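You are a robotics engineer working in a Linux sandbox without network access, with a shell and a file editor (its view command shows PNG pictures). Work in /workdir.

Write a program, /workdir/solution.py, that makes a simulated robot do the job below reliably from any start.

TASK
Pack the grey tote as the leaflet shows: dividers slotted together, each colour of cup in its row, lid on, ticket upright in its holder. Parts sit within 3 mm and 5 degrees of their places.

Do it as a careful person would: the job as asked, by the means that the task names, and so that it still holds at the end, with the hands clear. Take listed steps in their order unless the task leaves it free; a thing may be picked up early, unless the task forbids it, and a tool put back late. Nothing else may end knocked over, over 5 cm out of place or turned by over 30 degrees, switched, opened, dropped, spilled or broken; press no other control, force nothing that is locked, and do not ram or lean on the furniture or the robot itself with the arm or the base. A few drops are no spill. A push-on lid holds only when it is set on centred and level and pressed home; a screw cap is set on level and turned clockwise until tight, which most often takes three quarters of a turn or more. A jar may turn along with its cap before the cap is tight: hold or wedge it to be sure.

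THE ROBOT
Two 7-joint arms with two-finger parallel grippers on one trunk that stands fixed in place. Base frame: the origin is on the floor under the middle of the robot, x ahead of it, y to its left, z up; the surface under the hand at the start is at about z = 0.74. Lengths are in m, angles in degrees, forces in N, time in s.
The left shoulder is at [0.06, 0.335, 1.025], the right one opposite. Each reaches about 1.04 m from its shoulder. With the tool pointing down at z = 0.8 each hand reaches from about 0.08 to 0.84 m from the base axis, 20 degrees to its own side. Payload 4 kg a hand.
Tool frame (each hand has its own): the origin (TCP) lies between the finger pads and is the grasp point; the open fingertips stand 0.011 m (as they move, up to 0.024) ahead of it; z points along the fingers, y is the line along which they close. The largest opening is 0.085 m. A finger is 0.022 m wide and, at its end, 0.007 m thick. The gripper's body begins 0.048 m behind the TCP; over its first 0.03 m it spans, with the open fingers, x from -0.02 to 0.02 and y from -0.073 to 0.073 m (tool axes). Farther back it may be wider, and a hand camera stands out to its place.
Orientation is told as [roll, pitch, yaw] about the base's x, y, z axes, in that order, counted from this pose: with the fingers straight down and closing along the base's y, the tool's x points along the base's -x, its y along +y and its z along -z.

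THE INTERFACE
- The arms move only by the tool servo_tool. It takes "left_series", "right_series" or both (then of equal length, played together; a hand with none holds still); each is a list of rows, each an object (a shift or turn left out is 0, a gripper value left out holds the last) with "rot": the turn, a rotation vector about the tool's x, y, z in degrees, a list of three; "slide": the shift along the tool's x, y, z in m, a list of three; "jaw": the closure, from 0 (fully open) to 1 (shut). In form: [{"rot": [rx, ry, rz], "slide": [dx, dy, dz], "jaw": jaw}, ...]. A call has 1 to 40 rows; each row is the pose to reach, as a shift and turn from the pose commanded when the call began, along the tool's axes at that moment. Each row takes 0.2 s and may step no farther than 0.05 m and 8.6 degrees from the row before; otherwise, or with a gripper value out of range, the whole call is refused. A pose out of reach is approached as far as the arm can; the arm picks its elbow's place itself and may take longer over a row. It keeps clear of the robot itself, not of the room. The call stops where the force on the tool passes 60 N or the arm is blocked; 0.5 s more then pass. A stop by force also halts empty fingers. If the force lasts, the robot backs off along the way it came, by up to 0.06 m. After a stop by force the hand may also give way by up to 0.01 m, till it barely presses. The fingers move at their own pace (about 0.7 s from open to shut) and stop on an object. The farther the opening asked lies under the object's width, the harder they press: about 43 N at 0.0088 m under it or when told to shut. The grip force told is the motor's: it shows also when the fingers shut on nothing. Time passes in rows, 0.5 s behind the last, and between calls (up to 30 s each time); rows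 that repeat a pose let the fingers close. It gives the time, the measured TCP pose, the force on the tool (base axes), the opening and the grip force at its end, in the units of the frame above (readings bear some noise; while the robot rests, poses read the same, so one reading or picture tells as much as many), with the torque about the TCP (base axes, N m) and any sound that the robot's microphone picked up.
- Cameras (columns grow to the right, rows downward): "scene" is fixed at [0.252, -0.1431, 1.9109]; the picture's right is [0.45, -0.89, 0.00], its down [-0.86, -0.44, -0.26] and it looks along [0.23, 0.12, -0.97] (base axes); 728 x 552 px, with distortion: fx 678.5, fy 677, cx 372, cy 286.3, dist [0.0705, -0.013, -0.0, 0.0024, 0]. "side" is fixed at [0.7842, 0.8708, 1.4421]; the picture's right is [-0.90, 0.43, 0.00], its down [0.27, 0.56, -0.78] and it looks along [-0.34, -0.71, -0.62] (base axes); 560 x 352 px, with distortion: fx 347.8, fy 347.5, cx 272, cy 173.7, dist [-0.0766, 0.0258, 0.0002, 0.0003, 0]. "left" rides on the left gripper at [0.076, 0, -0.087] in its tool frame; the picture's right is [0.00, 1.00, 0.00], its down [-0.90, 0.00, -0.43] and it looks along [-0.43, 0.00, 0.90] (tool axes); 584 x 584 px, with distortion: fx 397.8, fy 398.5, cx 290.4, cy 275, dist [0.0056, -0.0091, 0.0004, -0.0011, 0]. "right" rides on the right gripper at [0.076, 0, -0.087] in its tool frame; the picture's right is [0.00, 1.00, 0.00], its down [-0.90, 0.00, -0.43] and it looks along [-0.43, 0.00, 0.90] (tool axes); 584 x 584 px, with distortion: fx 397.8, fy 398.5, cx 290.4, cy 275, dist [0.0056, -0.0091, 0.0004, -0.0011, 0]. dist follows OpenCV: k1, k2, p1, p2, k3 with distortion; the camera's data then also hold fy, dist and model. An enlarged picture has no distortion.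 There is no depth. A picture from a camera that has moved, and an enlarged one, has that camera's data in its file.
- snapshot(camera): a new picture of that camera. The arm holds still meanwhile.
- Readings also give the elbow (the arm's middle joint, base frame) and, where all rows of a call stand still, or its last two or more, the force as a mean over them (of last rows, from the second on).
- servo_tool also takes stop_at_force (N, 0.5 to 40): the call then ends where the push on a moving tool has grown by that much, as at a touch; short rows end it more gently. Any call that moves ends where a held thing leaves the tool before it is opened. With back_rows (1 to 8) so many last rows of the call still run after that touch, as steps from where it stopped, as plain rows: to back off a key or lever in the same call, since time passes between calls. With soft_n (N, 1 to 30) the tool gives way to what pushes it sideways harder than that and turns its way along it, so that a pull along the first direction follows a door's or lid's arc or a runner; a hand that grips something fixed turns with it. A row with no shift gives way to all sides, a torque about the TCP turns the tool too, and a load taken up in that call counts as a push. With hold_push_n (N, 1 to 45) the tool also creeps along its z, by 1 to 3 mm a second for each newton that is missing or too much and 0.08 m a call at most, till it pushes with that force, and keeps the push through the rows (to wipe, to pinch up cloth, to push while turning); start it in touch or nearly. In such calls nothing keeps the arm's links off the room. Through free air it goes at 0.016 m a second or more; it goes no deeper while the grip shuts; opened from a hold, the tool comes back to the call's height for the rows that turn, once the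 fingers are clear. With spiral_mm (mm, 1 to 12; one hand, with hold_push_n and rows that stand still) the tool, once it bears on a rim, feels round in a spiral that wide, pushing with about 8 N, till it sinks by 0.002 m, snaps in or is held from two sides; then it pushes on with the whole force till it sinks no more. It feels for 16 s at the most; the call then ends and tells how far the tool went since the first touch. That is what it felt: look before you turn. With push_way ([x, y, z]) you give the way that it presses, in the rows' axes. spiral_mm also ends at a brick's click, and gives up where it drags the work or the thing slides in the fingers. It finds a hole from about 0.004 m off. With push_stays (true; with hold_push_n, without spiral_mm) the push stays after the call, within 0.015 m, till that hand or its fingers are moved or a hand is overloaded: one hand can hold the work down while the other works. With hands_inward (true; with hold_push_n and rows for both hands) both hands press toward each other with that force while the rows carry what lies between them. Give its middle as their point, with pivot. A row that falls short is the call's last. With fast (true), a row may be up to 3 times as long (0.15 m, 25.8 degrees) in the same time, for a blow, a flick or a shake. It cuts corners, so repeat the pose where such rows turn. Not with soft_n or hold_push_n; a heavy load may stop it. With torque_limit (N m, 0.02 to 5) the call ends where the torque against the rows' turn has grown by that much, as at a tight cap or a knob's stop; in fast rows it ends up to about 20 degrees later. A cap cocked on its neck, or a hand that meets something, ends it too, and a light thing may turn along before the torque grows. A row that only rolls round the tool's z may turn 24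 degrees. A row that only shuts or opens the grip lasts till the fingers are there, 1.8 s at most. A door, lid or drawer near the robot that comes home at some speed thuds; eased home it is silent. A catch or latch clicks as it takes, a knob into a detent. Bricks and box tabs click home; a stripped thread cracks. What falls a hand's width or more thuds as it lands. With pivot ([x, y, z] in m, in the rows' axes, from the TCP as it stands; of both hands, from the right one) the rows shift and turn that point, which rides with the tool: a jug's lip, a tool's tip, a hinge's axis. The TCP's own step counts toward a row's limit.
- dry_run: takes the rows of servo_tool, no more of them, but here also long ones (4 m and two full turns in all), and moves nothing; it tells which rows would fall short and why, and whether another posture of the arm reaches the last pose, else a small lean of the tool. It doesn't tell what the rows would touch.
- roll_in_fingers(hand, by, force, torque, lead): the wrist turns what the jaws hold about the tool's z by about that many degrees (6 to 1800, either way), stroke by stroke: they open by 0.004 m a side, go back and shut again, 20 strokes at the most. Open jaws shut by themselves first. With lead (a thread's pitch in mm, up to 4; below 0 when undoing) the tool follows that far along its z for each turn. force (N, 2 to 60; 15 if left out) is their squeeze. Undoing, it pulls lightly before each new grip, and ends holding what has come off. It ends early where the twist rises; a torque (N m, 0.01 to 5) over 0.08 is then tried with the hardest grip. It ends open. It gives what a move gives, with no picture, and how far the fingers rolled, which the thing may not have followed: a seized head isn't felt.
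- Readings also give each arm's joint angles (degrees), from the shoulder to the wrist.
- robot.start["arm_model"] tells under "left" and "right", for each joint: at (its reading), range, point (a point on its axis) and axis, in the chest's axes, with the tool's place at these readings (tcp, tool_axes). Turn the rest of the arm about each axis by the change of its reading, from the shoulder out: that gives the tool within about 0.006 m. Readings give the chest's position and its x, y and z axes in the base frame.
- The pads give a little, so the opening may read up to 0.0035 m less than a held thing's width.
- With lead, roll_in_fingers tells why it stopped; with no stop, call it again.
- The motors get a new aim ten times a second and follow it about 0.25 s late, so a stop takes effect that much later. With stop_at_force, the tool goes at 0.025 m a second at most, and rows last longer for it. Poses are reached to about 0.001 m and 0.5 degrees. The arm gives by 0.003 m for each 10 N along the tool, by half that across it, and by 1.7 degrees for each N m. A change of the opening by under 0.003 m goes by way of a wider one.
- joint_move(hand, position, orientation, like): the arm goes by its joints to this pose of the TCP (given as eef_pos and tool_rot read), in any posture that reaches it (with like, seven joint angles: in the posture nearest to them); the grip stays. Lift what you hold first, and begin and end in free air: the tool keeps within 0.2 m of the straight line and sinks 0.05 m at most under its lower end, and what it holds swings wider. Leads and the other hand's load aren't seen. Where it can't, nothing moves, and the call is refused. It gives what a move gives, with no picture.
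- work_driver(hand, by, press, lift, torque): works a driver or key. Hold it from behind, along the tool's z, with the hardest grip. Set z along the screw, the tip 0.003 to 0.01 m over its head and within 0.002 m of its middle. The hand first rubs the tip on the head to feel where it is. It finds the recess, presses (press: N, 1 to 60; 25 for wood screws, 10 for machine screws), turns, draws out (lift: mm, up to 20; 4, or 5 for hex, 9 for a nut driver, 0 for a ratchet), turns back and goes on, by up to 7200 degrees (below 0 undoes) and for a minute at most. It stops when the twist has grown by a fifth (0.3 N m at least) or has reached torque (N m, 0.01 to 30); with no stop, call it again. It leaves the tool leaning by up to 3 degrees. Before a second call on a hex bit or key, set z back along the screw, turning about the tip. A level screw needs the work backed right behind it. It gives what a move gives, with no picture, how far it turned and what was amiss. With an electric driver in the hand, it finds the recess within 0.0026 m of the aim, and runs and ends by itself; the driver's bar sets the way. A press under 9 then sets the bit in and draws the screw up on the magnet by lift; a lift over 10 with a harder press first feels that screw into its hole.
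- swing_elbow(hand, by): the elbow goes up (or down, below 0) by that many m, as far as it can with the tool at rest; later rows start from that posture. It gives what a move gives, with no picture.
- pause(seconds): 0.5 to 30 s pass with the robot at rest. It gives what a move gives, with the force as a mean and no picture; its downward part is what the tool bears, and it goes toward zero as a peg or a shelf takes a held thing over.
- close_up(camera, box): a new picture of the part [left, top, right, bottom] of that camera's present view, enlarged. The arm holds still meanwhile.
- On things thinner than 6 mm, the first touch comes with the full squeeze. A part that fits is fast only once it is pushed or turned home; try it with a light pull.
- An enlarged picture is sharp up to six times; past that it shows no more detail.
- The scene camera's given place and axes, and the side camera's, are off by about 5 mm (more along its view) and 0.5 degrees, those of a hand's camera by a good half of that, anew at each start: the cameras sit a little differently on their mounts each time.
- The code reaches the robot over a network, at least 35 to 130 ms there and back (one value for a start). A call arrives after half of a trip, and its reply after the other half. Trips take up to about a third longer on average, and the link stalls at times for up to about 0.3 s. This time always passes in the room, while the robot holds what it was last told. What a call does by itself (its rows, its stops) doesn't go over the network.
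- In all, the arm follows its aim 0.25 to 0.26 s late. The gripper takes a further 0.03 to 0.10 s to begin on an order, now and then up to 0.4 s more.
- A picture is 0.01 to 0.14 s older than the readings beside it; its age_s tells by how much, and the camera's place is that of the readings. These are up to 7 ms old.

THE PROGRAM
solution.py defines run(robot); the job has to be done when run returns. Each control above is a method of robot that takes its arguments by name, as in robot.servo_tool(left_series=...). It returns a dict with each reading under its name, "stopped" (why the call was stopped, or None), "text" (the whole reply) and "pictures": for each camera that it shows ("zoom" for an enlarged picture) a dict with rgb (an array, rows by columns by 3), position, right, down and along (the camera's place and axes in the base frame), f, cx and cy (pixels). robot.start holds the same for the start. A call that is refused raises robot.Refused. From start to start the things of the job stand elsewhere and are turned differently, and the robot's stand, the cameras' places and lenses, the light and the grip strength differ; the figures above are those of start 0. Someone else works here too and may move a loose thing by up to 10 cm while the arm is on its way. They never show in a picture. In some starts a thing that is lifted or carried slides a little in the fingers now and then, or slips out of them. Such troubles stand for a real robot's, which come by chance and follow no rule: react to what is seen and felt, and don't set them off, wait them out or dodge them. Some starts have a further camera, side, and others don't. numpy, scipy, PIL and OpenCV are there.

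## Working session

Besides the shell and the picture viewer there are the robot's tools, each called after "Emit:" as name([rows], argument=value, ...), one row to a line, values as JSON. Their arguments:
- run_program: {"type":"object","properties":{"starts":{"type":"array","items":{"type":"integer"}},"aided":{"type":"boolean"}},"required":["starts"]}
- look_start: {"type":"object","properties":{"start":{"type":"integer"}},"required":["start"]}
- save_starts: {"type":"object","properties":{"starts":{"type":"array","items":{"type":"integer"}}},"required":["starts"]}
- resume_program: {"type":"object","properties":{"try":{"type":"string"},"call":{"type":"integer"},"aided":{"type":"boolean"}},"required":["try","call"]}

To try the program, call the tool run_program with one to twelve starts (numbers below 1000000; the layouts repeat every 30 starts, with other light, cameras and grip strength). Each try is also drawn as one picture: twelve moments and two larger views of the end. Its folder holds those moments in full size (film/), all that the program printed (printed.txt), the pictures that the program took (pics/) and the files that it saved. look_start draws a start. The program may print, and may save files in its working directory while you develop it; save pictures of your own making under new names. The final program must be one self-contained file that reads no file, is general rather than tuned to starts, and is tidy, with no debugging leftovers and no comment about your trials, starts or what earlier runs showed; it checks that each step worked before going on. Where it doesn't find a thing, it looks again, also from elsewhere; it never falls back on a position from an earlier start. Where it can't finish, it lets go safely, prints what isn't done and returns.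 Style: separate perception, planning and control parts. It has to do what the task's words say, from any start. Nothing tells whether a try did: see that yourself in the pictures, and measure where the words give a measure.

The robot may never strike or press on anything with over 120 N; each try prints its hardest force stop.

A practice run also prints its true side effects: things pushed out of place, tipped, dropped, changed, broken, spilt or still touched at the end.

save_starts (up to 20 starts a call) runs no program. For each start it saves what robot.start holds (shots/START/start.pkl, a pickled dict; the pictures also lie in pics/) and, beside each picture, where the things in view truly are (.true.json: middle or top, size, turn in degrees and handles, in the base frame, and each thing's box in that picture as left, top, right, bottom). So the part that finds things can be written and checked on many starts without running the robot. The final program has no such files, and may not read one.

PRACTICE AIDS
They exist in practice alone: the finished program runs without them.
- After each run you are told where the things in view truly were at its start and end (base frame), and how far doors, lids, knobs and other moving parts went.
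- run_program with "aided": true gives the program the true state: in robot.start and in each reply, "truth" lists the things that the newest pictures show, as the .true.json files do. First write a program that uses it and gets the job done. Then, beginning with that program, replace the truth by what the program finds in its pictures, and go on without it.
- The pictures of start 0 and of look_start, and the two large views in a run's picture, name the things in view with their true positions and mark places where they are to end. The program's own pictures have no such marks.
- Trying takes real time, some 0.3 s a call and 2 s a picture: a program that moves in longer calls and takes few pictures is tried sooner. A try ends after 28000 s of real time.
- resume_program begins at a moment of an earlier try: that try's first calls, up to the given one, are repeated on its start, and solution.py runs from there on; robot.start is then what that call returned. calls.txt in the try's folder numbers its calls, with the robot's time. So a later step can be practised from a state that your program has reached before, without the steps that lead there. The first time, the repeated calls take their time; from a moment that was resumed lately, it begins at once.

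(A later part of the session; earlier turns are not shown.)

Emit:
run_program(starts=[348,349,350,351,352,353,354,355,356,357,358,359])

```text
start 348: the program ran to its end; ended at 1204 s after 752 calls; force stops 0; side effects: none; picture: runs/042_start348/film.png
truly, at the start (base frame, m): grey tote middle [0.606, 0.039, 0.769], turned 82.0 degrees; long divider middle [0.512, 0.354, 0.766], turned -88.0 degrees; long divider middle [0.539, 0.355, 0.766], turned -88.0 degrees; short divider middle [0.432, 0.389, 0.766], turned -88.0 degrees; short divider middle [0.458, 0.39, 0.766], turned -88.0 degrees; short divider middle [0.486, 0.353, 0.766], turned -88.0 degrees; white tasting cup middle [0.754, -0.354, 0.771], turned -174.0 degrees; white tasting cup middle [0.534, -0.253, 0.771], turned 74.0 degrees; white tasting cup middle [0.64, -0.138, 0.763], turned -92.0 degrees; white tasting cup middle [0.769, -0.447, 0.763], turned -19.0 degrees; green tasting cup middle [0.448, 0.016, 0.763], turned 99.0 degrees; green tasting cup middle [0.608, -0.23, 0.771], turned -154.0 degrees; green tasting cup middle [0.593, -0.476, 0.763], turned 9.0 degrees; green tasting cup middle [0.757, -0.242, 0.771], turned 104.0 degrees; blue tasting cup middle [0.648, -0.299, 0.771], turned -94.0 degrees; blue tasting cup middle [0.682, -0.486, 0.761], turned -160.0 degrees
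truly, at the end (base frame, m): grey tote middle [0.61, 0.038, 0.769], turned 82.0 degrees; long divider middle [0.578, 0.042, 0.762], turned 82.0 degrees; long divider middle [0.636, 0.034, 0.762], turned 82.0 degrees; short divider middle [0.607, 0.038, 0.762], turned 172.0 degrees; short divider middle [0.599, -0.019, 0.762], turned 172.0 degrees; short divider middle [0.615, 0.095, 0.762], turned 172.0 degrees; white tasting cup middle [0.677, 0.118, 0.767], turned -43.0 degrees; white tasting cup middle [0.668, 0.058, 0.767], turned 40.0 degrees; green tasting cup middle [0.61, 0.067, 0.767], turned 68.0 degrees; green tasting cup middle [0.595, -0.048, 0.767], turned 159.0 degrees; green tasting cup middle [0.618, 0.124, 0.767], turned -175.0 degrees; blue tasting cup middle [0.537, -0.039, 0.767], turned -10.0 degrees; blue tasting cup middle [0.561, 0.132, 0.767], turned 67.0 degrees; blue tasting cup middle [0.544, 0.019, 0.767], turned -76.0 degrees; blue tasting cup middle [0.553, 0.076, 0.767], turned -118.0 degrees; tote lid middle [0.608, 0.039, 0.807], turned -98.0 degrees
a blue cup: the blue cup is no longer where it was
The tote is packed.

start 349: the program ran to its end; ended at 1052 s after 664 calls; force stops 0; side effects: none; picture: runs/042_start349/film.png
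truly, at the start (base frame, m): grey tote middle [0.653, 0.096, 0.769], turned -91.0 degrees; long divider middle [0.627, 0.424, 0.766], turned -86.0 degrees; long divider middle [0.653, 0.425, 0.766], turned -86.0 degrees; short divider middle [0.545, 0.456, 0.766], turned -86.0 degrees; short divider middle [0.571, 0.457, 0.766], turned -86.0 degrees; short divider middle [0.6, 0.422, 0.766], turned -86.0 degrees; white tasting cup middle [0.674, -0.43, 0.763], turned 141.0 degrees; white tasting cup middle [0.556, -0.242, 0.771], turned -169.0 degrees; white tasting cup middle [0.775, -0.409, 0.763], turned 175.0 degrees; white tasting cup middle [0.852, -0.16, 0.771], turned -59.0 degrees; green tasting cup middle [0.654, -0.248, 0.771], turned -87.0 degrees; green tasting cup middle [0.742, -0.315, 0.771], turned -113.0 degrees; green tasting cup middle [0.727, -0.081, 0.763], turned -33.0 degrees; green tasting cup middle [0.658, -0.347, 0.771], turned -6.0 degrees; blue tasting cup middle [1.003, -0.343, 0.763], turned 91.0 degrees; blue tasting cup middle [0.57, -0.072, 0.763], turned 87.0 degrees
truly, at the end (base frame, m): grey tote middle [0.653, 0.101, 0.769], turned -91.0 degrees; long divider middle [0.686, 0.1, 0.762], turned 89.0 degrees; long divider middle [0.628, 0.102, 0.762], turned 89.0 degrees; short divider middle [0.657, 0.101, 0.762], turned 179.0 degrees; short divider middle [0.658, 0.159, 0.762], turned 179.0 degrees; short divider middle [0.656, 0.043, 0.762], turned 179.0 degrees; white tasting cup middle [0.6, 0.191, 0.767], turned -61.0 degrees; white tasting cup middle [0.6, 0.13, 0.767], turned -35.0 degrees; white tasting cup middle [0.599, 0.074, 0.767], turned -56.0 degrees; white tasting cup middle [0.597, 0.015, 0.767],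 turned 51.0 degrees; green tasting cup middle [0.657, 0.13, 0.767], turned -15.0 degrees; green tasting cup middle [0.655, 0.014, 0.767], turned -93.0 degrees; green tasting cup middle [0.66, 0.188, 0.767], turned 17.0 degrees; green tasting cup middle [0.656, 0.072, 0.767], turned 82.0 degrees; blue tasting cup middle [0.714, 0.012, 0.767], turned 75.0 degrees; blue tasting cup middle [0.716, 0.187, 0.767], turned 108.0 degrees
The tote is packed.

start 350: the program ran to its end; ended at 1310 s after 718 calls; force stops 0; side effects: none; picture: runs/042_start350/film.png
truly, at the start (base frame, m): grey tote middle [0.527, 0.06, 0.769], turned 172.0 degrees; long divider middle [0.509, 0.413, 0.766], turned -91.0 degrees; long divider middle [0.535, 0.413, 0.766], turned -91.0 degrees; short divider middle [0.43, 0.452, 0.766], turned -91.0 degrees; short divider middle [0.456, 0.451, 0.766], turned -91.0 degrees; short divider middle [0.482, 0.414, 0.766], turned -91.0 degrees; white tasting cup middle [0.382, -0.438, 0.763], turned 15.0 degrees; white tasting cup middle [0.521, -0.208, 0.771], turned 106.0 degrees; white tasting cup middle [0.449, -0.099, 0.763], turned 75.0 degrees; white tasting cup middle [0.502, -0.486, 0.763], turned 117.0 degrees; green tasting cup middle [0.356, -0.211, 0.761], turned 76.0 degrees; green tasting cup middle [0.696, -0.097, 0.763], turned -4.0 degrees; green tasting cup middle [0.893, -0.32, 0.763], turned 179.0 degrees; green tasting cup middle [0.701, 0.031, 0.763], turned 82.0 degrees; blue tasting cup middle [0.686, -0.477, 0.761], turned -3.0 degrees; blue tasting cup middle [0.613, -0.293, 0.771], turned -31.0 degrees
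truly, at the end (base frame, m): grey tote middle [0.526, 0.067, 0.769], turned 172.0 degrees; long divider middle [0.521, 0.035, 0.762], turned 172.0 degrees; long divider middle [0.53, 0.092, 0.762], turned 172.0 degrees; short divider middle [0.525, 0.064, 0.762], turned 82.0 degrees; short divider middle [0.583, 0.055, 0.762], turned 81.0 degrees; short divider middle [0.468, 0.071, 0.762], turned 82.0 degrees; white tasting cup middle [0.448, 0.134, 0.767], turned 7.0 degrees; white tasting cup middle [0.621, 0.109, 0.767], turned 8.0 degrees; white tasting cup middle [0.505, 0.125, 0.767], turned 111.0 degrees; white tasting cup middle [0.563, 0.116, 0.767], turned -93.0 degrees; green tasting cup middle [0.439, 0.076, 0.767], turned 6.0 degrees; green tasting cup middle [0.611, 0.05, 0.767], turned 29.0 degrees; green tasting cup middle [0.496, 0.067, 0.767], turned 147.0 degrees; green tasting cup middle [0.556, 0.06, 0.767], turned 94.0 degrees; blue tasting cup middle [0.43, 0.019, 0.767], turned 134.0 degrees; blue tasting cup middle [0.545, 0.002, 0.767], turned 104.0 degrees
a blue cup: the fingers missed the blue cup
a blue cup: the blue cup is no longer where it was
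a green cup: the green cup is no longer where it was
The tote is packed.

start 351: the program ran to its end; ended at 925 s after 579 calls; force stops 0; side effects: none; picture: runs/042_start351/film.png
truly, at the start (base frame, m): grey tote middle [0.541, -0.006, 0.769], turned -134.0 degrees; long divider middle [0.519, 0.325, 0.766], turned -86.0 degrees; long divider middle [0.546, 0.327, 0.766], turned -86.0 degrees; short divider middle [0.437, 0.356, 0.766], turned -86.0 degrees; short divider middle [0.464, 0.358, 0.766], turned -86.0 degrees; short divider middle [0.493, 0.323, 0.766], turned -86.0 degrees; white tasting cup middle [0.424, -0.301, 0.763], turned -125.0 degrees; white tasting cup middle [0.516, -0.463, 0.763], turned 137.0 degrees; white tasting cup middle [0.908, -0.365, 0.763], turned 126.0 degrees; white tasting cup middle [0.628, -0.369, 0.771], turned -117.0 degrees; green tasting cup middle [0.472, -0.194, 0.771], turned -1.0 degrees; green tasting cup middle [0.642, -0.282, 0.771], turned -171.0 degrees; green tasting cup middle [0.64, -0.473, 0.763], turned 15.0 degrees; green tasting cup middle [0.508, -0.259, 0.771], turned -179.0 degrees; blue tasting cup middle [0.43, -0.414, 0.763], turned -15.0 degrees; blue tasting cup middle [0.737, -0.221, 0.771], turned 107.0 degrees
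truly, at the end (base frame, m): grey tote middle [0.538, -0.006, 0.769], turned -134.0 degrees; long divider middle [0.562, -0.029, 0.762], turned 46.0 degrees; long divider middle [0.52, 0.011, 0.762], turned 46.0 degrees; short divider middle [0.541, -0.009, 0.762], turned -44.0 degrees; short divider middle [0.58, 0.033, 0.762], turned -44.0 degrees; short divider middle [0.501, -0.051, 0.762], turned -44.0 degrees; white tasting cup middle [0.477, 0.011, 0.767], turned -143.0 degrees; white tasting cup middle [0.56, 0.095, 0.767], turned -87.0 degrees; white tasting cup middle [0.439, -0.032, 0.767], turned -168.0 degrees; white tasting cup middle [0.518, 0.054, 0.767], turned 59.0 degrees; green tasting cup middle [0.48, -0.072, 0.767], turned 111.0 degrees; green tasting cup middle [0.521, -0.029, 0.767], turned -58.0 degrees; green tasting cup middle [0.602, 0.055, 0.767], turned 153.0 degrees; green tasting cup middle [0.56, 0.012, 0.767], turned -68.0 degrees; blue tasting cup middle [0.602, -0.027, 0.767], turned 144.0 degrees; blue tasting cup middle [0.562, -0.07, 0.767], turned 132.0 degrees
The tote is packed.

start 352: the program ran to its end; ended at 1078 s after 678 calls; force stops 0; side effects: none; picture: runs/042_start352/film.png
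truly, at the start (base frame, m): grey tote middle [0.574, 0.024, 0.769], turned -112.0 degrees; long divider middle [0.509, 0.397, 0.766], turned -90.0 degrees; long divider middle [0.536, 0.397, 0.766], turned -90.0 degrees; short divider middle [0.429, 0.433, 0.766], turned -90.0 degrees; short divider middle [0.456, 0.434, 0.766], turned -90.0 degrees; short divider middle [0.483, 0.396, 0.766], turned -90.0 degrees; white tasting cup middle [0.357, -0.381, 0.761], turned -84.0 degrees; white tasting cup middle [0.476, -0.393, 0.771], turned 175.0 degrees; white tasting cup middle [0.506, -0.183, 0.771], turned -85.0 degrees; white tasting cup middle [0.635, -0.46, 0.763], turned 91.0 degrees; green tasting cup middle [0.372, -0.223, 0.763], turned -159.0 degrees; green tasting cup middle [0.548, -0.311, 0.771], turned -8.0 degrees; green tasting cup middle [0.613, -0.222, 0.771], turned -177.0 degrees; green tasting cup middle [0.707, -0.203, 0.771], turned -98.0 degrees; blue tasting cup middle [0.51, -0.479, 0.763], turned 125.0 degrees; blue tasting cup middle [0.377, -0.304, 0.763], turned 176.0 degrees
truly, at the end (base frame, m): grey tote middle [0.578, 0.021, 0.769], turned -113.0 degrees; long divider middle [0.608, 0.008, 0.762], turned 67.0 degrees; long divider middle [0.555, 0.031, 0.762], turned 67.0 degrees; short divider middle [0.581, 0.019, 0.762], turned 157.0 degrees; short divider middle [0.604, 0.073, 0.762], turned 158.0 degrees; short divider middle [0.559, -0.034, 0.762], turned 157.0 degrees; white tasting cup middle [0.494, -0.039, 0.767], turned -7.0 degrees; white tasting cup middle [0.539, 0.069, 0.767], turned -138.0 degrees; white tasting cup middle [0.516, 0.015, 0.767], turned -63.0 degrees; white tasting cup middle [0.561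, 0.123, 0.767], turned -66.0 degrees; green tasting cup middle [0.548, -0.06, 0.767], turned -114.0 degrees; green tasting cup middle [0.615, 0.1, 0.767], turned 127.0 degrees; green tasting cup middle [0.593, 0.045, 0.767], turned -42.0 degrees; green tasting cup middle [0.57, -0.008, 0.767], turned 37.0 degrees; blue tasting cup middle [0.646, 0.025, 0.767], turned 170.0 degrees; blue tasting cup middle [0.623, -0.029, 0.767], turned -72.0 degrees
The tote is packed.

start 353: the program ran to its end; ended at 1111 s after 659 calls; force stops 0; side effects: none; picture: runs/042_start353/film.png
truly, at the start (base frame, m): grey tote middle [0.602, 0.136, 0.769], turned -1.0 degrees; long divider middle [0.461, 0.41, 0.766], turned -90.0 degrees; long divider middle [0.488, 0.411, 0.766], turned -90.0 degrees; short divider middle [0.382, 0.448, 0.766], turned -90.0 degrees; short divider middle [0.408, 0.448, 0.766], turned -90.0 degrees; short divider middle [0.435, 0.41, 0.766], turned -90.0 degrees; white tasting cup middle [0.379, -0.29, 0.763], turned 26.0 degrees; white tasting cup middle [0.711, -0.438, 0.763], turned -93.0 degrees; white tasting cup middle [0.702, -0.026, 0.763], turned 116.0 degrees; white tasting cup middle [0.713, -0.367, 0.771], turned 5.0 degrees; green tasting cup middle [0.61, -0.177, 0.771], turned -82.0 degrees; green tasting cup middle [0.454, -0.343, 0.771], turned 109.0 degrees; green tasting cup middle [0.459, -0.257, 0.771], turned 24.0 degrees; green tasting cup middle [0.55, -0.103, 0.763], turned -175.0 degrees; blue tasting cup middle [0.534, -0.312, 0.771], turned -97.0 degrees; blue tasting cup middle [0.435, -0.063, 0.763], turned 0.0 degrees
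truly, at the end (base frame, m): grey tote middle [0.602, 0.139, 0.769], turned -1.0 degrees; long divider middle [0.602, 0.171, 0.762], turned 179.0 degrees; long divider middle [0.601, 0.113, 0.762], turned 179.0 degrees; short divider middle [0.602, 0.143, 0.762], turned 89.0 degrees; short divider middle [0.544, 0.144, 0.762], turned 89.0 degrees; short divider middle [0.66, 0.142, 0.762], turned 89.0 degrees; white tasting cup middle [0.688, 0.084, 0.767], turned -74.0 degrees; white tasting cup middle [0.573, 0.083, 0.767], turned -43.0 degrees; white tasting cup middle [0.63, 0.084, 0.767], turned 53.0 degrees; white tasting cup middle [0.514, 0.085, 0.767], turned 93.0 degrees; green tasting cup middle [0.573, 0.143, 0.767], turned 56.0 degrees; green tasting cup middle [0.69, 0.142, 0.767], turned -130.0 degrees; green tasting cup middle [0.514, 0.144, 0.767], turned -18.0 degrees; green tasting cup middle [0.631, 0.143, 0.767], turned -152.0 degrees; blue tasting cup middle [0.632, 0.201, 0.767], turned 14.0 degrees; blue tasting cup middle [0.516, 0.202, 0.767], turned 45.0 degrees
a blue cup: the fingers missed the blue cup
a blue cup: the blue cup is no longer where it was
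The tote is packed.

start 354: the program ran to its end; ended at 1008 s after 604 calls; force stops 0; side effects: none; picture: runs/042_start354/film.png
truly, at the start (base frame, m): grey tote middle [0.598, -0.036, 0.769], turned 4.0 degrees; long divider middle [0.48, 0.252, 0.766], turned -88.0 degrees; long divider middle [0.506, 0.253, 0.766], turned -88.0 degrees; short divider middle [0.399, 0.287, 0.766], turned -88.0 degrees; short divider middle [0.425, 0.287, 0.766], turned -88.0 degrees; short divider middle [0.453, 0.251, 0.766], turned -88.0 degrees; white tasting cup middle [0.642, -0.57, 0.763], turned -115.0 degrees; white tasting cup middle [0.68, -0.234, 0.763], turned -56.0 degrees; white tasting cup middle [0.399, -0.108, 0.763], turned 95.0 degrees; white tasting cup middle [0.86, -0.349, 0.763], turned -28.0 degrees; green tasting cup middle [0.511, -0.324, 0.771], turned 135.0 degrees; green tasting cup middle [0.526, -0.456, 0.771], turned 157.0 degrees; green tasting cup middle [0.588, -0.35, 0.771], turned -113.0 degrees; green tasting cup middle [0.737, -0.551, 0.763], turned 113.0 degrees; blue tasting cup middle [0.52, -0.549, 0.763], turned -130.0 degrees; blue tasting cup middle [0.401, -0.451, 0.771], turned -171.0 degrees
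truly, at the end (base frame, m): grey tote middle [0.598, -0.038, 0.769], turned 4.0 degrees; long divider middle [0.595, -0.006, 0.762], turned 4.0 degrees; long divider middle [0.6, -0.063, 0.762], turned 4.0 degrees; short divider middle [0.598, -0.035, 0.762], turned -86.0 degrees; short divider middle [0.54, -0.039, 0.762], turned -86.0 degrees; short divider middle [0.656, -0.03, 0.762], turned -86.0 degrees; white tasting cup middle [0.514, -0.099, 0.767], turned -20.0 degrees; white tasting cup middle [0.63, -0.091, 0.767], turned 77.0 degrees; white tasting cup middle [0.573, -0.095, 0.767], turned -171.0 degrees; white tasting cup middle [0.689, -0.086, 0.767], turned -72.0 degrees; green tasting cup middle [0.568, -0.037, 0.767], turned 138.0 degrees; green tasting cup middle [0.51, -0.041, 0.767], turned -109.0 degrees; green tasting cup middle [0.627, -0.032, 0.767], turned -63.0 degrees; blue tasting cup middle [0.506, 0.016, 0.767], turned -35.0 degrees; blue tasting cup middle [0.621, 0.026, 0.767], turned -164.0 degrees; blue tasting cup middle [0.564, 0.022, 0.767], turned -7.0 degrees
a short divider: the short divider slipped in the fingers
The tote is packed.

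start 355: the program ran to its end; ended at 1149 s after 675 calls; force stops 0; side effects: none; picture: runs/042_start355/film.png
truly, at the start (base frame, m): grey tote middle [0.644, -0.029, 0.769], turned 87.0 degrees; long divider middle [0.527, 0.318, 0.766], turned -92.0 degrees; long divider middle [0.553, 0.317, 0.766], turned -92.0 degrees; short divider middle [0.448, 0.358, 0.766], turned -92.0 degrees; short divider middle [0.475, 0.357, 0.766], turned -92.0 degrees; short divider middle [0.5, 0.319, 0.766], turned -92.0 degrees; white tasting cup middle [0.458, -0.344, 0.771], turned 44.0 degrees; white tasting cup middle [0.701, -0.538, 0.763], turned 66.0 degrees; white tasting cup middle [0.615, -0.23, 0.771], turned 149.0 degrees; white tasting cup middle [0.624, -0.513, 0.763], turned -85.0 degrees; green tasting cup middle [0.482, -0.17, 0.763], turned -158.0 degrees; green tasting cup middle [0.868, -0.367, 0.763], turned -174.0 degrees; green tasting cup middle [0.826, -0.457, 0.761], turned -79.0 degrees; green tasting cup middle [0.665, -0.433, 0.771], turned -89.0 degrees; blue tasting cup middle [0.677, -0.341, 0.771], turned -109.0 degrees; blue tasting cup middle [0.566, -0.354, 0.771], turned 69.0 degrees
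truly, at the end (base frame, m): grey tote middle [0.643, -0.028, 0.769], turned 87.0 degrees; long divider middle [0.61, -0.027, 0.762], turned -93.0 degrees; long divider middle [0.668, -0.03, 0.762], turned -93.0 degrees; short divider middle [0.639, -0.028, 0.762], turned 177.0 degrees; short divider middle [0.637, -0.086, 0.762], turned 177.0 degrees; short divider middle [0.642, 0.029, 0.762], turned -3.0 degrees; white tasting cup middle [0.702, 0.058, 0.767], turned -169.0 degrees; white tasting cup middle [0.694, -0.117, 0.767], turned 68.0 degrees; white tasting cup middle [0.699, -0.002, 0.767], turned -147.0 degrees; green tasting cup middle [0.636, -0.115, 0.767], turned -26.0 degrees; green tasting cup middle [0.641, 0.001, 0.767], turned -131.0 degrees; green tasting cup middle [0.643, 0.059, 0.767], turned 133.0 degrees; green tasting cup middle [0.638, -0.057, 0.767], turned -47.0 degrees; blue tasting cup middle [0.581, 0.004, 0.767], turned -50.0 degrees; blue tasting cup middle [0.579, -0.053, 0.767], turned 129.0 degrees; blue tasting cup middle [0.584, 0.061, 0.767], turned 15.0 degrees
a blue cup: the fingers missed the blue cup
a blue cup: the blue cup is no longer where it was
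a green cup: the green cup slipped in the fingers
the lid: the lid slipped in the fingers
The tote is packed.

start 356: the program ran to its end; ended at 903 s after 549 calls; force stops 0; side effects: none; picture: runs/042_start356/film.png
truly, at the start (base frame, m): grey tote middle [0.532, -0.041, 0.769], turned 7.0 degrees; long divider middle [0.477, 0.346, 0.766], turned -89.0 degrees; long divider middle [0.504, 0.346, 0.766], turned -89.0 degrees; short divider middle [0.397, 0.382, 0.766], turned -89.0 degrees; short divider middle [0.424, 0.382, 0.766], turned -89.0 degrees; short divider middle [0.451, 0.345, 0.766], turned -89.0 degrees; white tasting cup middle [0.594, -0.537, 0.763], turned 163.0 degrees; white tasting cup middle [0.48, -0.418, 0.771], turned -16.0 degrees; white tasting cup middle [0.371, -0.26, 0.763], turned -93.0 degrees; white tasting cup middle [0.737, -0.517, 0.763], turned -34.0 degrees; green tasting cup middle [0.475, -0.33, 0.771], turned -66.0 degrees; green tasting cup middle [0.816, -0.391, 0.763], turned 150.0 degrees; green tasting cup middle [0.499, -0.532, 0.763], turned -37.0 degrees; green tasting cup middle [0.566, -0.434, 0.771], turned 151.0 degrees; blue tasting cup middle [0.415, -0.536, 0.763], turned 170.0 degrees; blue tasting cup middle [0.372, -0.364, 0.763], turned 157.0 degrees
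truly, at the end (base frame, m): grey tote middle [0.536, -0.044, 0.769], turned 6.0 degrees; long divider middle [0.533, -0.012, 0.762], turned -174.0 degrees; long divider middle [0.539, -0.07, 0.762], turned -174.0 degrees; short divider middle [0.536, -0.041, 0.762], turned 96.0 degrees; short divider middle [0.478, -0.048, 0.762], turned 96.0 degrees; short divider middle [0.594, -0.035, 0.762], turned 96.0 degrees; white tasting cup middle [0.455, -0.107, 0.767], turned -101.0 degrees; white tasting cup middle [0.571, -0.097, 0.767], turned 148.0 degrees; white tasting cup middle [0.629, -0.088, 0.767], turned 25.0 degrees; green tasting cup middle [0.564, -0.038, 0.767], turned -60.0 degrees; green tasting cup middle [0.623, -0.032, 0.767], turned 143.0 degrees; green tasting cup middle [0.449, -0.05, 0.767], turned -32.0 degrees; blue tasting cup middle [0.499, 0.015, 0.767], turned 128.0 degrees; blue tasting cup middle [0.616, 0.027, 0.767], turned 94.0 degrees; blue tasting cup middle [0.557, 0.02, 0.767], turned -108.0 degrees; tote lid middle [0.536, -0.041, 0.807], turned -174.0 degrees
The tote is packed.

start 357: the program ran to its end; ended at 1019 s after 620 calls; force stops 0; side effects: none; picture: runs/042_start357/film.png
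truly, at the start (base frame, m): grey tote middle [0.542, 0.038, 0.769], turned -91.0 degrees; long divider middle [0.482, 0.354, 0.766], turned -91.0 degrees; long divider middle [0.508, 0.353, 0.766], turned -91.0 degrees; short divider middle [0.403, 0.393, 0.766], turned -91.0 degrees; short divider middle [0.429, 0.392, 0.766], turned -91.0 degrees; short divider middle [0.455, 0.354, 0.766], turned -91.0 degrees; white tasting cup middle [0.614, -0.459, 0.763], turned -20.0 degrees; white tasting cup middle [0.439, -0.424, 0.771], turned -92.0 degrees; white tasting cup middle [0.388, -0.038, 0.763], turned -44.0 degrees; white tasting cup middle [0.739, -0.444, 0.763], turned -69.0 degrees; green tasting cup middle [0.488, -0.241, 0.771], turned -93.0 degrees; green tasting cup middle [0.605, -0.24, 0.771], turned -96.0 degrees; green tasting cup middle [0.702, -0.199, 0.771], turned -3.0 degrees; green tasting cup middle [0.461, -0.133, 0.763], turned -130.0 degrees; blue tasting cup middle [0.37, -0.467, 0.763], turned -87.0 degrees; blue tasting cup middle [0.847, -0.253, 0.763], turned -56.0 degrees
truly, at the end (base frame, m): grey tote middle [0.543, 0.04, 0.769], turned -91.0 degrees; long divider middle [0.576, 0.039, 0.762], turned 89.0 degrees; long divider middle [0.517, 0.041, 0.762], turned 88.0 degrees; short divider middle [0.546, 0.04, 0.762], turned 179.0 degrees; short divider middle [0.548, 0.098, 0.762], turned 178.0 degrees; short divider middle [0.545, -0.018, 0.762], turned 179.0 degrees; white tasting cup middle [0.49, 0.129, 0.767], turned 159.0 degrees; white tasting cup middle [0.488, 0.013, 0.767], turned -72.0 degrees; white tasting cup middle [0.488, 0.072, 0.767], turned -73.0 degrees; white tasting cup middle [0.487, -0.045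, 0.767], turned 110.0 degrees; green tasting cup middle [0.543, -0.048, 0.767], turned 37.0 degrees; green tasting cup middle [0.547, 0.128, 0.767], turned 58.0 degrees; green tasting cup middle [0.546, 0.069, 0.767], turned 152.0 degrees; green tasting cup middle [0.545, 0.011, 0.767], turned -108.0 degrees; blue tasting cup middle [0.605, 0.01, 0.767], turned 42.0 degrees; blue tasting cup middle [0.602, -0.049, 0.767], turned -128.0 degrees
a short divider: the short divider slipped in the fingers
a green cup: the green cup is no longer where it was
The tote is packed.

start 358: the program ran to its end; ended at 919 s after 558 calls; force stops 0; side effects: none; picture: runs/042_start358/film.png
truly, at the start (base frame, m): grey tote middle [0.594, 0.033, 0.769], turned -89.0 degrees; long divider middle [0.466, 0.357, 0.766], turned -91.0 degrees; long divider middle [0.492, 0.357, 0.766], turned -91.0 degrees; short divider middle [0.387, 0.397, 0.766], turned -91.0 degrees; short divider middle [0.414, 0.396, 0.766], turned -91.0 degrees; short divider middle [0.439, 0.358, 0.766], turned -91.0 degrees; white tasting cup middle [0.662, -0.145, 0.763], turned -166.0 degrees; white tasting cup middle [0.649, -0.49, 0.763], turned -8.0 degrees; white tasting cup middle [0.493, -0.137, 0.763], turned -153.0 degrees; white tasting cup middle [0.579, -0.399, 0.771], turned -150.0 degrees; green tasting cup middle [0.77, -0.278, 0.763], turned 87.0 degrees; green tasting cup middle [0.558, -0.317, 0.771], turned -7.0 degrees; green tasting cup middle [0.53, -0.481, 0.763], turned 174.0 degrees; green tasting cup middle [0.446, -0.318, 0.771], turned -124.0 degrees; blue tasting cup middle [0.436, -0.42, 0.771], turned -22.0 degrees; blue tasting cup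 middle [0.422, 0.017, 0.763], turned -20.0 degrees
truly, at the end (base frame, m): grey tote middle [0.598, 0.031, 0.769], turned -89.0 degrees; long divider middle [0.631, 0.032, 0.762], turned 91.0 degrees; long divider middle [0.573, 0.031, 0.762], turned 91.0 degrees; short divider middle [0.601, 0.031, 0.762], turned -179.0 degrees; short divider middle [0.601, 0.089, 0.762], turned -179.0 degrees; short divider middle [0.603, -0.027, 0.762], turned -179.0 degrees; white tasting cup middle [0.543, 0.118, 0.767], turned -7.0 degrees; white tasting cup middle [0.543, 0.06, 0.767], turned -50.0 degrees; white tasting cup middle [0.545, -0.056, 0.767], turned -105.0 degrees; white tasting cup middle [0.545, 0.001, 0.767], turned -82.0 degrees; green tasting cup middle [0.601, 0.003, 0.767], turned 179.0 degrees; green tasting cup middle [0.601, 0.061, 0.767], turned 153.0 degrees; green tasting cup middle [0.602, 0.119, 0.767], turned -2.0 degrees; green tasting cup middle [0.603, -0.056, 0.767], turned 9.0 degrees; blue tasting cup middle [0.66, 0.061, 0.767], turned 67.0 degrees; blue tasting cup middle [0.658, 0.118, 0.767], turned 2.0 degrees
The tote is packed.

start 359: the program ran to its end; ended at 1193 s after 731 calls; force stops 0; side effects: none; picture: runs/042_start359/film.png
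truly, at the start (base frame, m): grey tote middle [0.647, 0.129, 0.769], turned 2.0 degrees; long divider middle [0.53, 0.516, 0.766], turned -92.0 degrees; long divider middle [0.556, 0.515, 0.766], turned -92.0 degrees; short divider middle [0.452, 0.556, 0.766], turned -92.0 degrees; short divider middle [0.478, 0.555, 0.766], turned -92.0 degrees; short divider middle [0.503, 0.517, 0.766], turned -92.0 degrees; white tasting cup middle [0.552, -0.142, 0.771], turned -11.0 degrees; white tasting cup middle [0.51, -0.018, 0.763], turned -119.0 degrees; white tasting cup middle [0.454, -0.328, 0.771], turned 125.0 degrees; white tasting cup middle [0.729, -0.151, 0.771], turned 13.0 degrees; green tasting cup middle [0.595, -0.042, 0.763], turned -55.0 degrees; green tasting cup middle [0.921, -0.277, 0.763], turned -53.0 degrees; green tasting cup middle [0.824, -0.308, 0.763], turned 139.0 degrees; green tasting cup middle [0.419, -0.102, 0.763], turned -117.0 degrees; blue tasting cup middle [0.418, -0.238, 0.763], turned -165.0 degrees; blue tasting cup middle [0.474, 0.118, 0.763], turned -178.0 degrees
truly, at the end (base frame, m): grey tote middle [0.65, 0.13, 0.769], turned 1.0 degrees; long divider middle [0.649, 0.163, 0.762], turned -179.0 degrees; long divider middle [0.65, 0.105, 0.762], turned -179.0 degrees; short divider middle [0.65, 0.133, 0.762], turned 91.0 degrees; short divider middle [0.592, 0.132, 0.762], turned 91.0 degrees; short divider middle [0.708, 0.135, 0.762], turned 91.0 degrees; white tasting cup middle [0.68, 0.076, 0.767], turned 8.0 degrees; white tasting cup middle [0.563, 0.073, 0.767], turned -141.0 degrees; white tasting cup middle [0.739, 0.078, 0.767], turned 53.0 degrees; white tasting cup middle [0.622, 0.075, 0.767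], turned 16.0 degrees; green tasting cup middle [0.561, 0.131, 0.767], turned -117.0 degrees; green tasting cup middle [0.738, 0.135, 0.767], turned 105.0 degrees; green tasting cup middle [0.679, 0.136, 0.767], turned 176.0 degrees; green tasting cup middle [0.62, 0.133, 0.767], turned -71.0 degrees; blue tasting cup middle [0.736, 0.194, 0.767], turned -74.0 degrees; blue tasting cup middle [0.562, 0.19, 0.767], turned 161.0 degrees
a blue cup: the blue cup is no longer where it was
The tote is packed.
```

```bash
cd /workdir; cat dev/endcheck.py; tail -3 dev/truth039.txt; cat dev/endsheet.py; cat dev/t_tk.py
```

```text
import sys,numpy as np
PL={'L':[(0,29),(0,-29)],'S':[(x,0) for x in(-58,0,58)],'D':[(0,0)],'K':[(0,-90.4)],'T':[(0,-3.5)]}
for c,y in (('b',58),('g',0),('w',-58)): PL[c]=[(x,y) for x in(-87,-29,29,87)]
def R(a): return np.array([[np.cos(a),-np.sin(a)],[np.sin(a),np.cos(a)]])
allc=[]
for ln in open(sys.argv[1]):
    s,*it=ln.split(); it=[(i[0],np.array(i[1:].split(','),float)) for i in it]
    a0=np.radians(it[0][1][2]); best=None
    # tote pose within its rounding, chosen by the dividers only
    for da in np.radians(np.linspace(-.5,.5,11)):
      for dx in (-.5,-.25,0,.25,.5):
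        for dy in (-.5,-.25,0,.25,.5):
            a=a0+da; o=it[0][1][:2]+(dx,dy)+R(a)@(0,3.5)
            e=[(k,min(np.linalg.norm((p[:2]-o)@R(a)-q) for q in PL[k])) for k,p in it[1:]]
            c=sum(d*d for k,d in e if k in 'LS')
            if best is None or c<best[0]: best=c,e
    e=best[1]; cups=[d for k,d in e if k in 'bgw']; allc+=cups
    print(s,'div max %.1f'%max(d for k,d in e if k in 'LS'),'cups',np.round(sorted(cups)[::-1][:4],1),[(k,round(d,1)) for k,d in e if k in 'DK'])
print('cups mean %.2f max %.2f'%(np.mean(allc),max(allc)))
333 T571,-45,-17 L581,-14 L563,-70 S572,-42 S517,-24 S627,-60 w526,-89 w471,-71 g489,-15 g544,-32 g600,-50 g655,-68 b616,5 b507,39 b561,22 D572,-42
334 T688,-17,-95 L721,-20 L663,-15 S692,-18 S696,40 S687,-76 w626,-99 w631,-42 w640,75 w637,16 g699,71 g689,-46 g694,10 g683,-105 b743,-109 b747,-52
335 T606,56,-168 L613,24 L600,81 S607,53 S663,65 S549,40 w622,116 w681,128 w565,105 w509,91 g521,35 g578,46 g634,59 b648,1 b534,-23 b590,-11
from t_plain import *
run=sys.argv[1]; ims=[]
for d in sorted(glob.glob(f'/workdir/runs/{run}_start*')):
    s=d.split('start')[-1]; fs,T=pics(run,s)
    # the ticket view that shows more of the holder side, i.e. more yellow
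    best=max(fs[-2:],key=lambda f:yellowness(loadpic(f)['rgb'].astype(np.float32)).sum())
    im=cv2.imread(best)[:400,60:540]; im=np.clip(255*(im/255.)**.7,0,255).astype(np.uint8); cv2.putText(im,s,(5,25),0,.9,(0,255,255),2); ims.append(im)
sheet(ims,4,0.72)
from t_plain import *
import os
def setup(run,s):
    c=f'/tmp/bear_{run}_{s}.pkl'; fs,T=pics(run,s)
    side=lambda f:'left' if 'left' in f else 'right'
    if not os.path.exists(c):
        ms,tote,_=bearings(fs)
        v=[mkview(f,ms[side(f)],0.014) for f in fs[-3:]]
        t=find_tote(v[:1],Ground(tote.p,(.3,.3),3*MM),None,tote.yaw+np.arange(-10,11,2.5)*DEG) or tote
        pickle.dump((ms,tote,t),open(c,'wb'))
    ms,tote0,tote=pickle.load(open(c,'rb'))
    return fs,T,ms,tote,side
U=np.array([1e3]*3+[57.3]*3)
if __name__=='__main__':
  for s in sys.argv[2:]:
    fs,T,ms,tote,side=setup(sys.argv[1],s)
    vs=[mkview(f,ms[side(f)],o) for f,o in zip(fs[-3:],(0.0015,.014,.014))]
    ts=[track_tote([v],tote,True) for v in vs]; t=ts[-1] or ts[0]
    place=t@TICKET_PLACE
    fit=fit_ticket(vs[1:],ticket_top_edges,place,slack(2,1,8,3,3,1))
    print(s,'raw',place.step_to(fit.pose)*U,'sup %.2f'%fit.support,'tote shifts',[q and (t.step_to(q)*U)[[0,1,5]] for q in ts[:2]])
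```

```bash
cd /workdir; cat > dev/truth042.txt <<'E'
348 T610,38,82 L578,42 L636,34 S607,38 S599,-19 S615,95 w677,118 w668,58 g610,67 g595,-48 g618,124 b537,-39 b561,132 b544,19 b553,76 D608,39
349 T653,101,-91 L686,100 L628,102 S657,101 S658,159 S656,43 w600,191 w600,130 w599,74 w597,15 g657,130 g655,14 g660,188 g656,72 b714,12 b716,187
350 T526,67,172 L521,35 L530,92 S525,64 S583,55 S468,71 w448,134 w621,109 w505,125 w563,116 g439,76 g611,50 g496,67 g556,60 b430,19 b545,2
351 T538,-6,-134 L562,-29 L520,11 S541,-9 S580,33 S501,-51 w477,11 w560,95 w439,-32 w518,54 g480,-72 g521,-29 g602,55 g560,12 b602,-27 b562,-70
352 T578,21,-113 L608,8 L555,31 S581,19 S604,73 S559,-34 w494,-39 w539,69 w516,15 w561,123 g548,-60 g615,100 g593,45 g570,-8 b646,25 b623,-29
353 T602,139,-1 L602,171 L601,113 S602,143 S544,144 S660,142 w688,84 w573,83 w630,84 w514,85 g573,143 g690,142 g514,144 g631,143 b632,201 b516,202
354 T598,-38,4 L595,-6 L600,-63 S598,-35 S540,-39 S656,-30 w514,-99 w630,-91 w573,-95 w689,-86 g568,-37 g510,-41 g627,-32 b506,16 b621,26 b564,22
355 T643,-28,87 L610,-27 L668,-30 S639,-28 S637,-86 S642,29 w702,58 w694,-117 w699,-2 g636,-115 g641,1 g643,59 g638,-57 b581,4 b579,-53 b584,61
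356 T536,-44,6 L533,-12 L539,-70 S536,-41 S478,-48 S594,-35 w455,-107 w571,-97 w629,-88 g564,-38 g623,-32 g449,-50 b499,15 b616,27 b557,20 D536,-41
357 T543,40,-91 L576,39 L517,41 S546,40 S548,98 S545,-18 w490,129 w488,13 w488,72 w487,-45 g543,-48 g547,128 g546,69 g545,11 b605,10 b602,-49
358 T598,31,-89 L631,32 L573,31 S601,31 S601,89 S603,-27 w543,118 w543,60 w545,-56 w545,1 g601,3 g601,61 g602,119 g603,-56 b660,61 b658,118
359 T650,130,1 L649,163 L650,105 S650,133 S592,132 S708,135 w680,76 w563,73 w739,78 w622,75 g561,131 g738,135 g679,136 g620,133 b736,194 b562,190
E
python3 dev/endcheck.py dev/truth042.txt; cd dev; python3 endsheet.py 042; python3 t_tk.py 042 348 349 350 351 352 353 354 355 356 357 358 359 | cut -c1-70
```

```text
348 div max 0.5 cups [2.3 2.  1.4 1.2] [('D', np.float64(1.4))]
349 div max 0.5 cups [2.1 1.2 1.2 1.1] []
350 div max 0.9 cups [2.  1.5 1.3 1.2] []
351 div max 0.7 cups [2.1 2.  1.6 1.5] []
352 div max 0.6 cups [1.5 1.3 1.1 1.1] []
353 div max 0.6 cups [2.3 1.6 1.  1. ] []
354 div max 0.6 cups [1.6 1.5 1.2 1. ] []
355 div max 0.6 cups [2.2 2.  1.8 1.3] []
356 div max 0.8 cups [2.5 1.6 1.6 1.5] [('D', np.float64(0.1))]
357 div max 0.6 cups [2.1 2.  1.5 1.4] []
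358 div max 0.8 cups [1.9 1.4 1.3 1. ] []
359 div max 0.8 cups [2.  1.8 1.4 1.3] []
cups mean 1.06 max 2.47
348 raw [ 0.6  -0.07 -0.41  0.09 -0.09 -0.  ] sup 0.88 tote shifts [ar
349 raw [ 0.26  0.06 -1.1   0.31  0.02  0.05] sup 0.93 tote shifts [ar
350 raw [-0.55  0.06 -1.08 -0.39  0.15 -0.05] sup 0.84 tote shifts [ar
351 raw [ 0.12 -0.33 -0.    0.72 -0.09  0.37] sup 0.94 tote shifts [ar
352 raw [-0.48 -0.08 -0.25  0.28 -0.06  0.01] sup 0.94 tote shifts [ar
353 raw [-0.34 -0.06  0.38  0.15  0.01  0.39] sup 0.96 tote shifts [ar
354 raw [-0.42  0.17 -0.62  0.39 -0.05  0.06] sup 0.90 tote shifts [ar
355 raw [ 1.84  0.13 -0.71 -0.01  0.2   0.13] sup 0.85 tote shifts [ar
356 raw [-0.02  0.1  -0.77  0.92 -0.01  0.07] sup 0.85 tote shifts [ar
357 raw [-0.46  0.08 -0.38 -0.36 -0.1  -0.02] sup 0.85 tote shifts [ar
358 raw [ 0.39 -0.07 -1.1  -0.12 -0.18  0.16] sup 0.93 tote shifts [ar
359 raw [-0.6  -0.03 -0.29 -0.02 -0.08 -0.02] sup 0.90 tote shifts [ar
```

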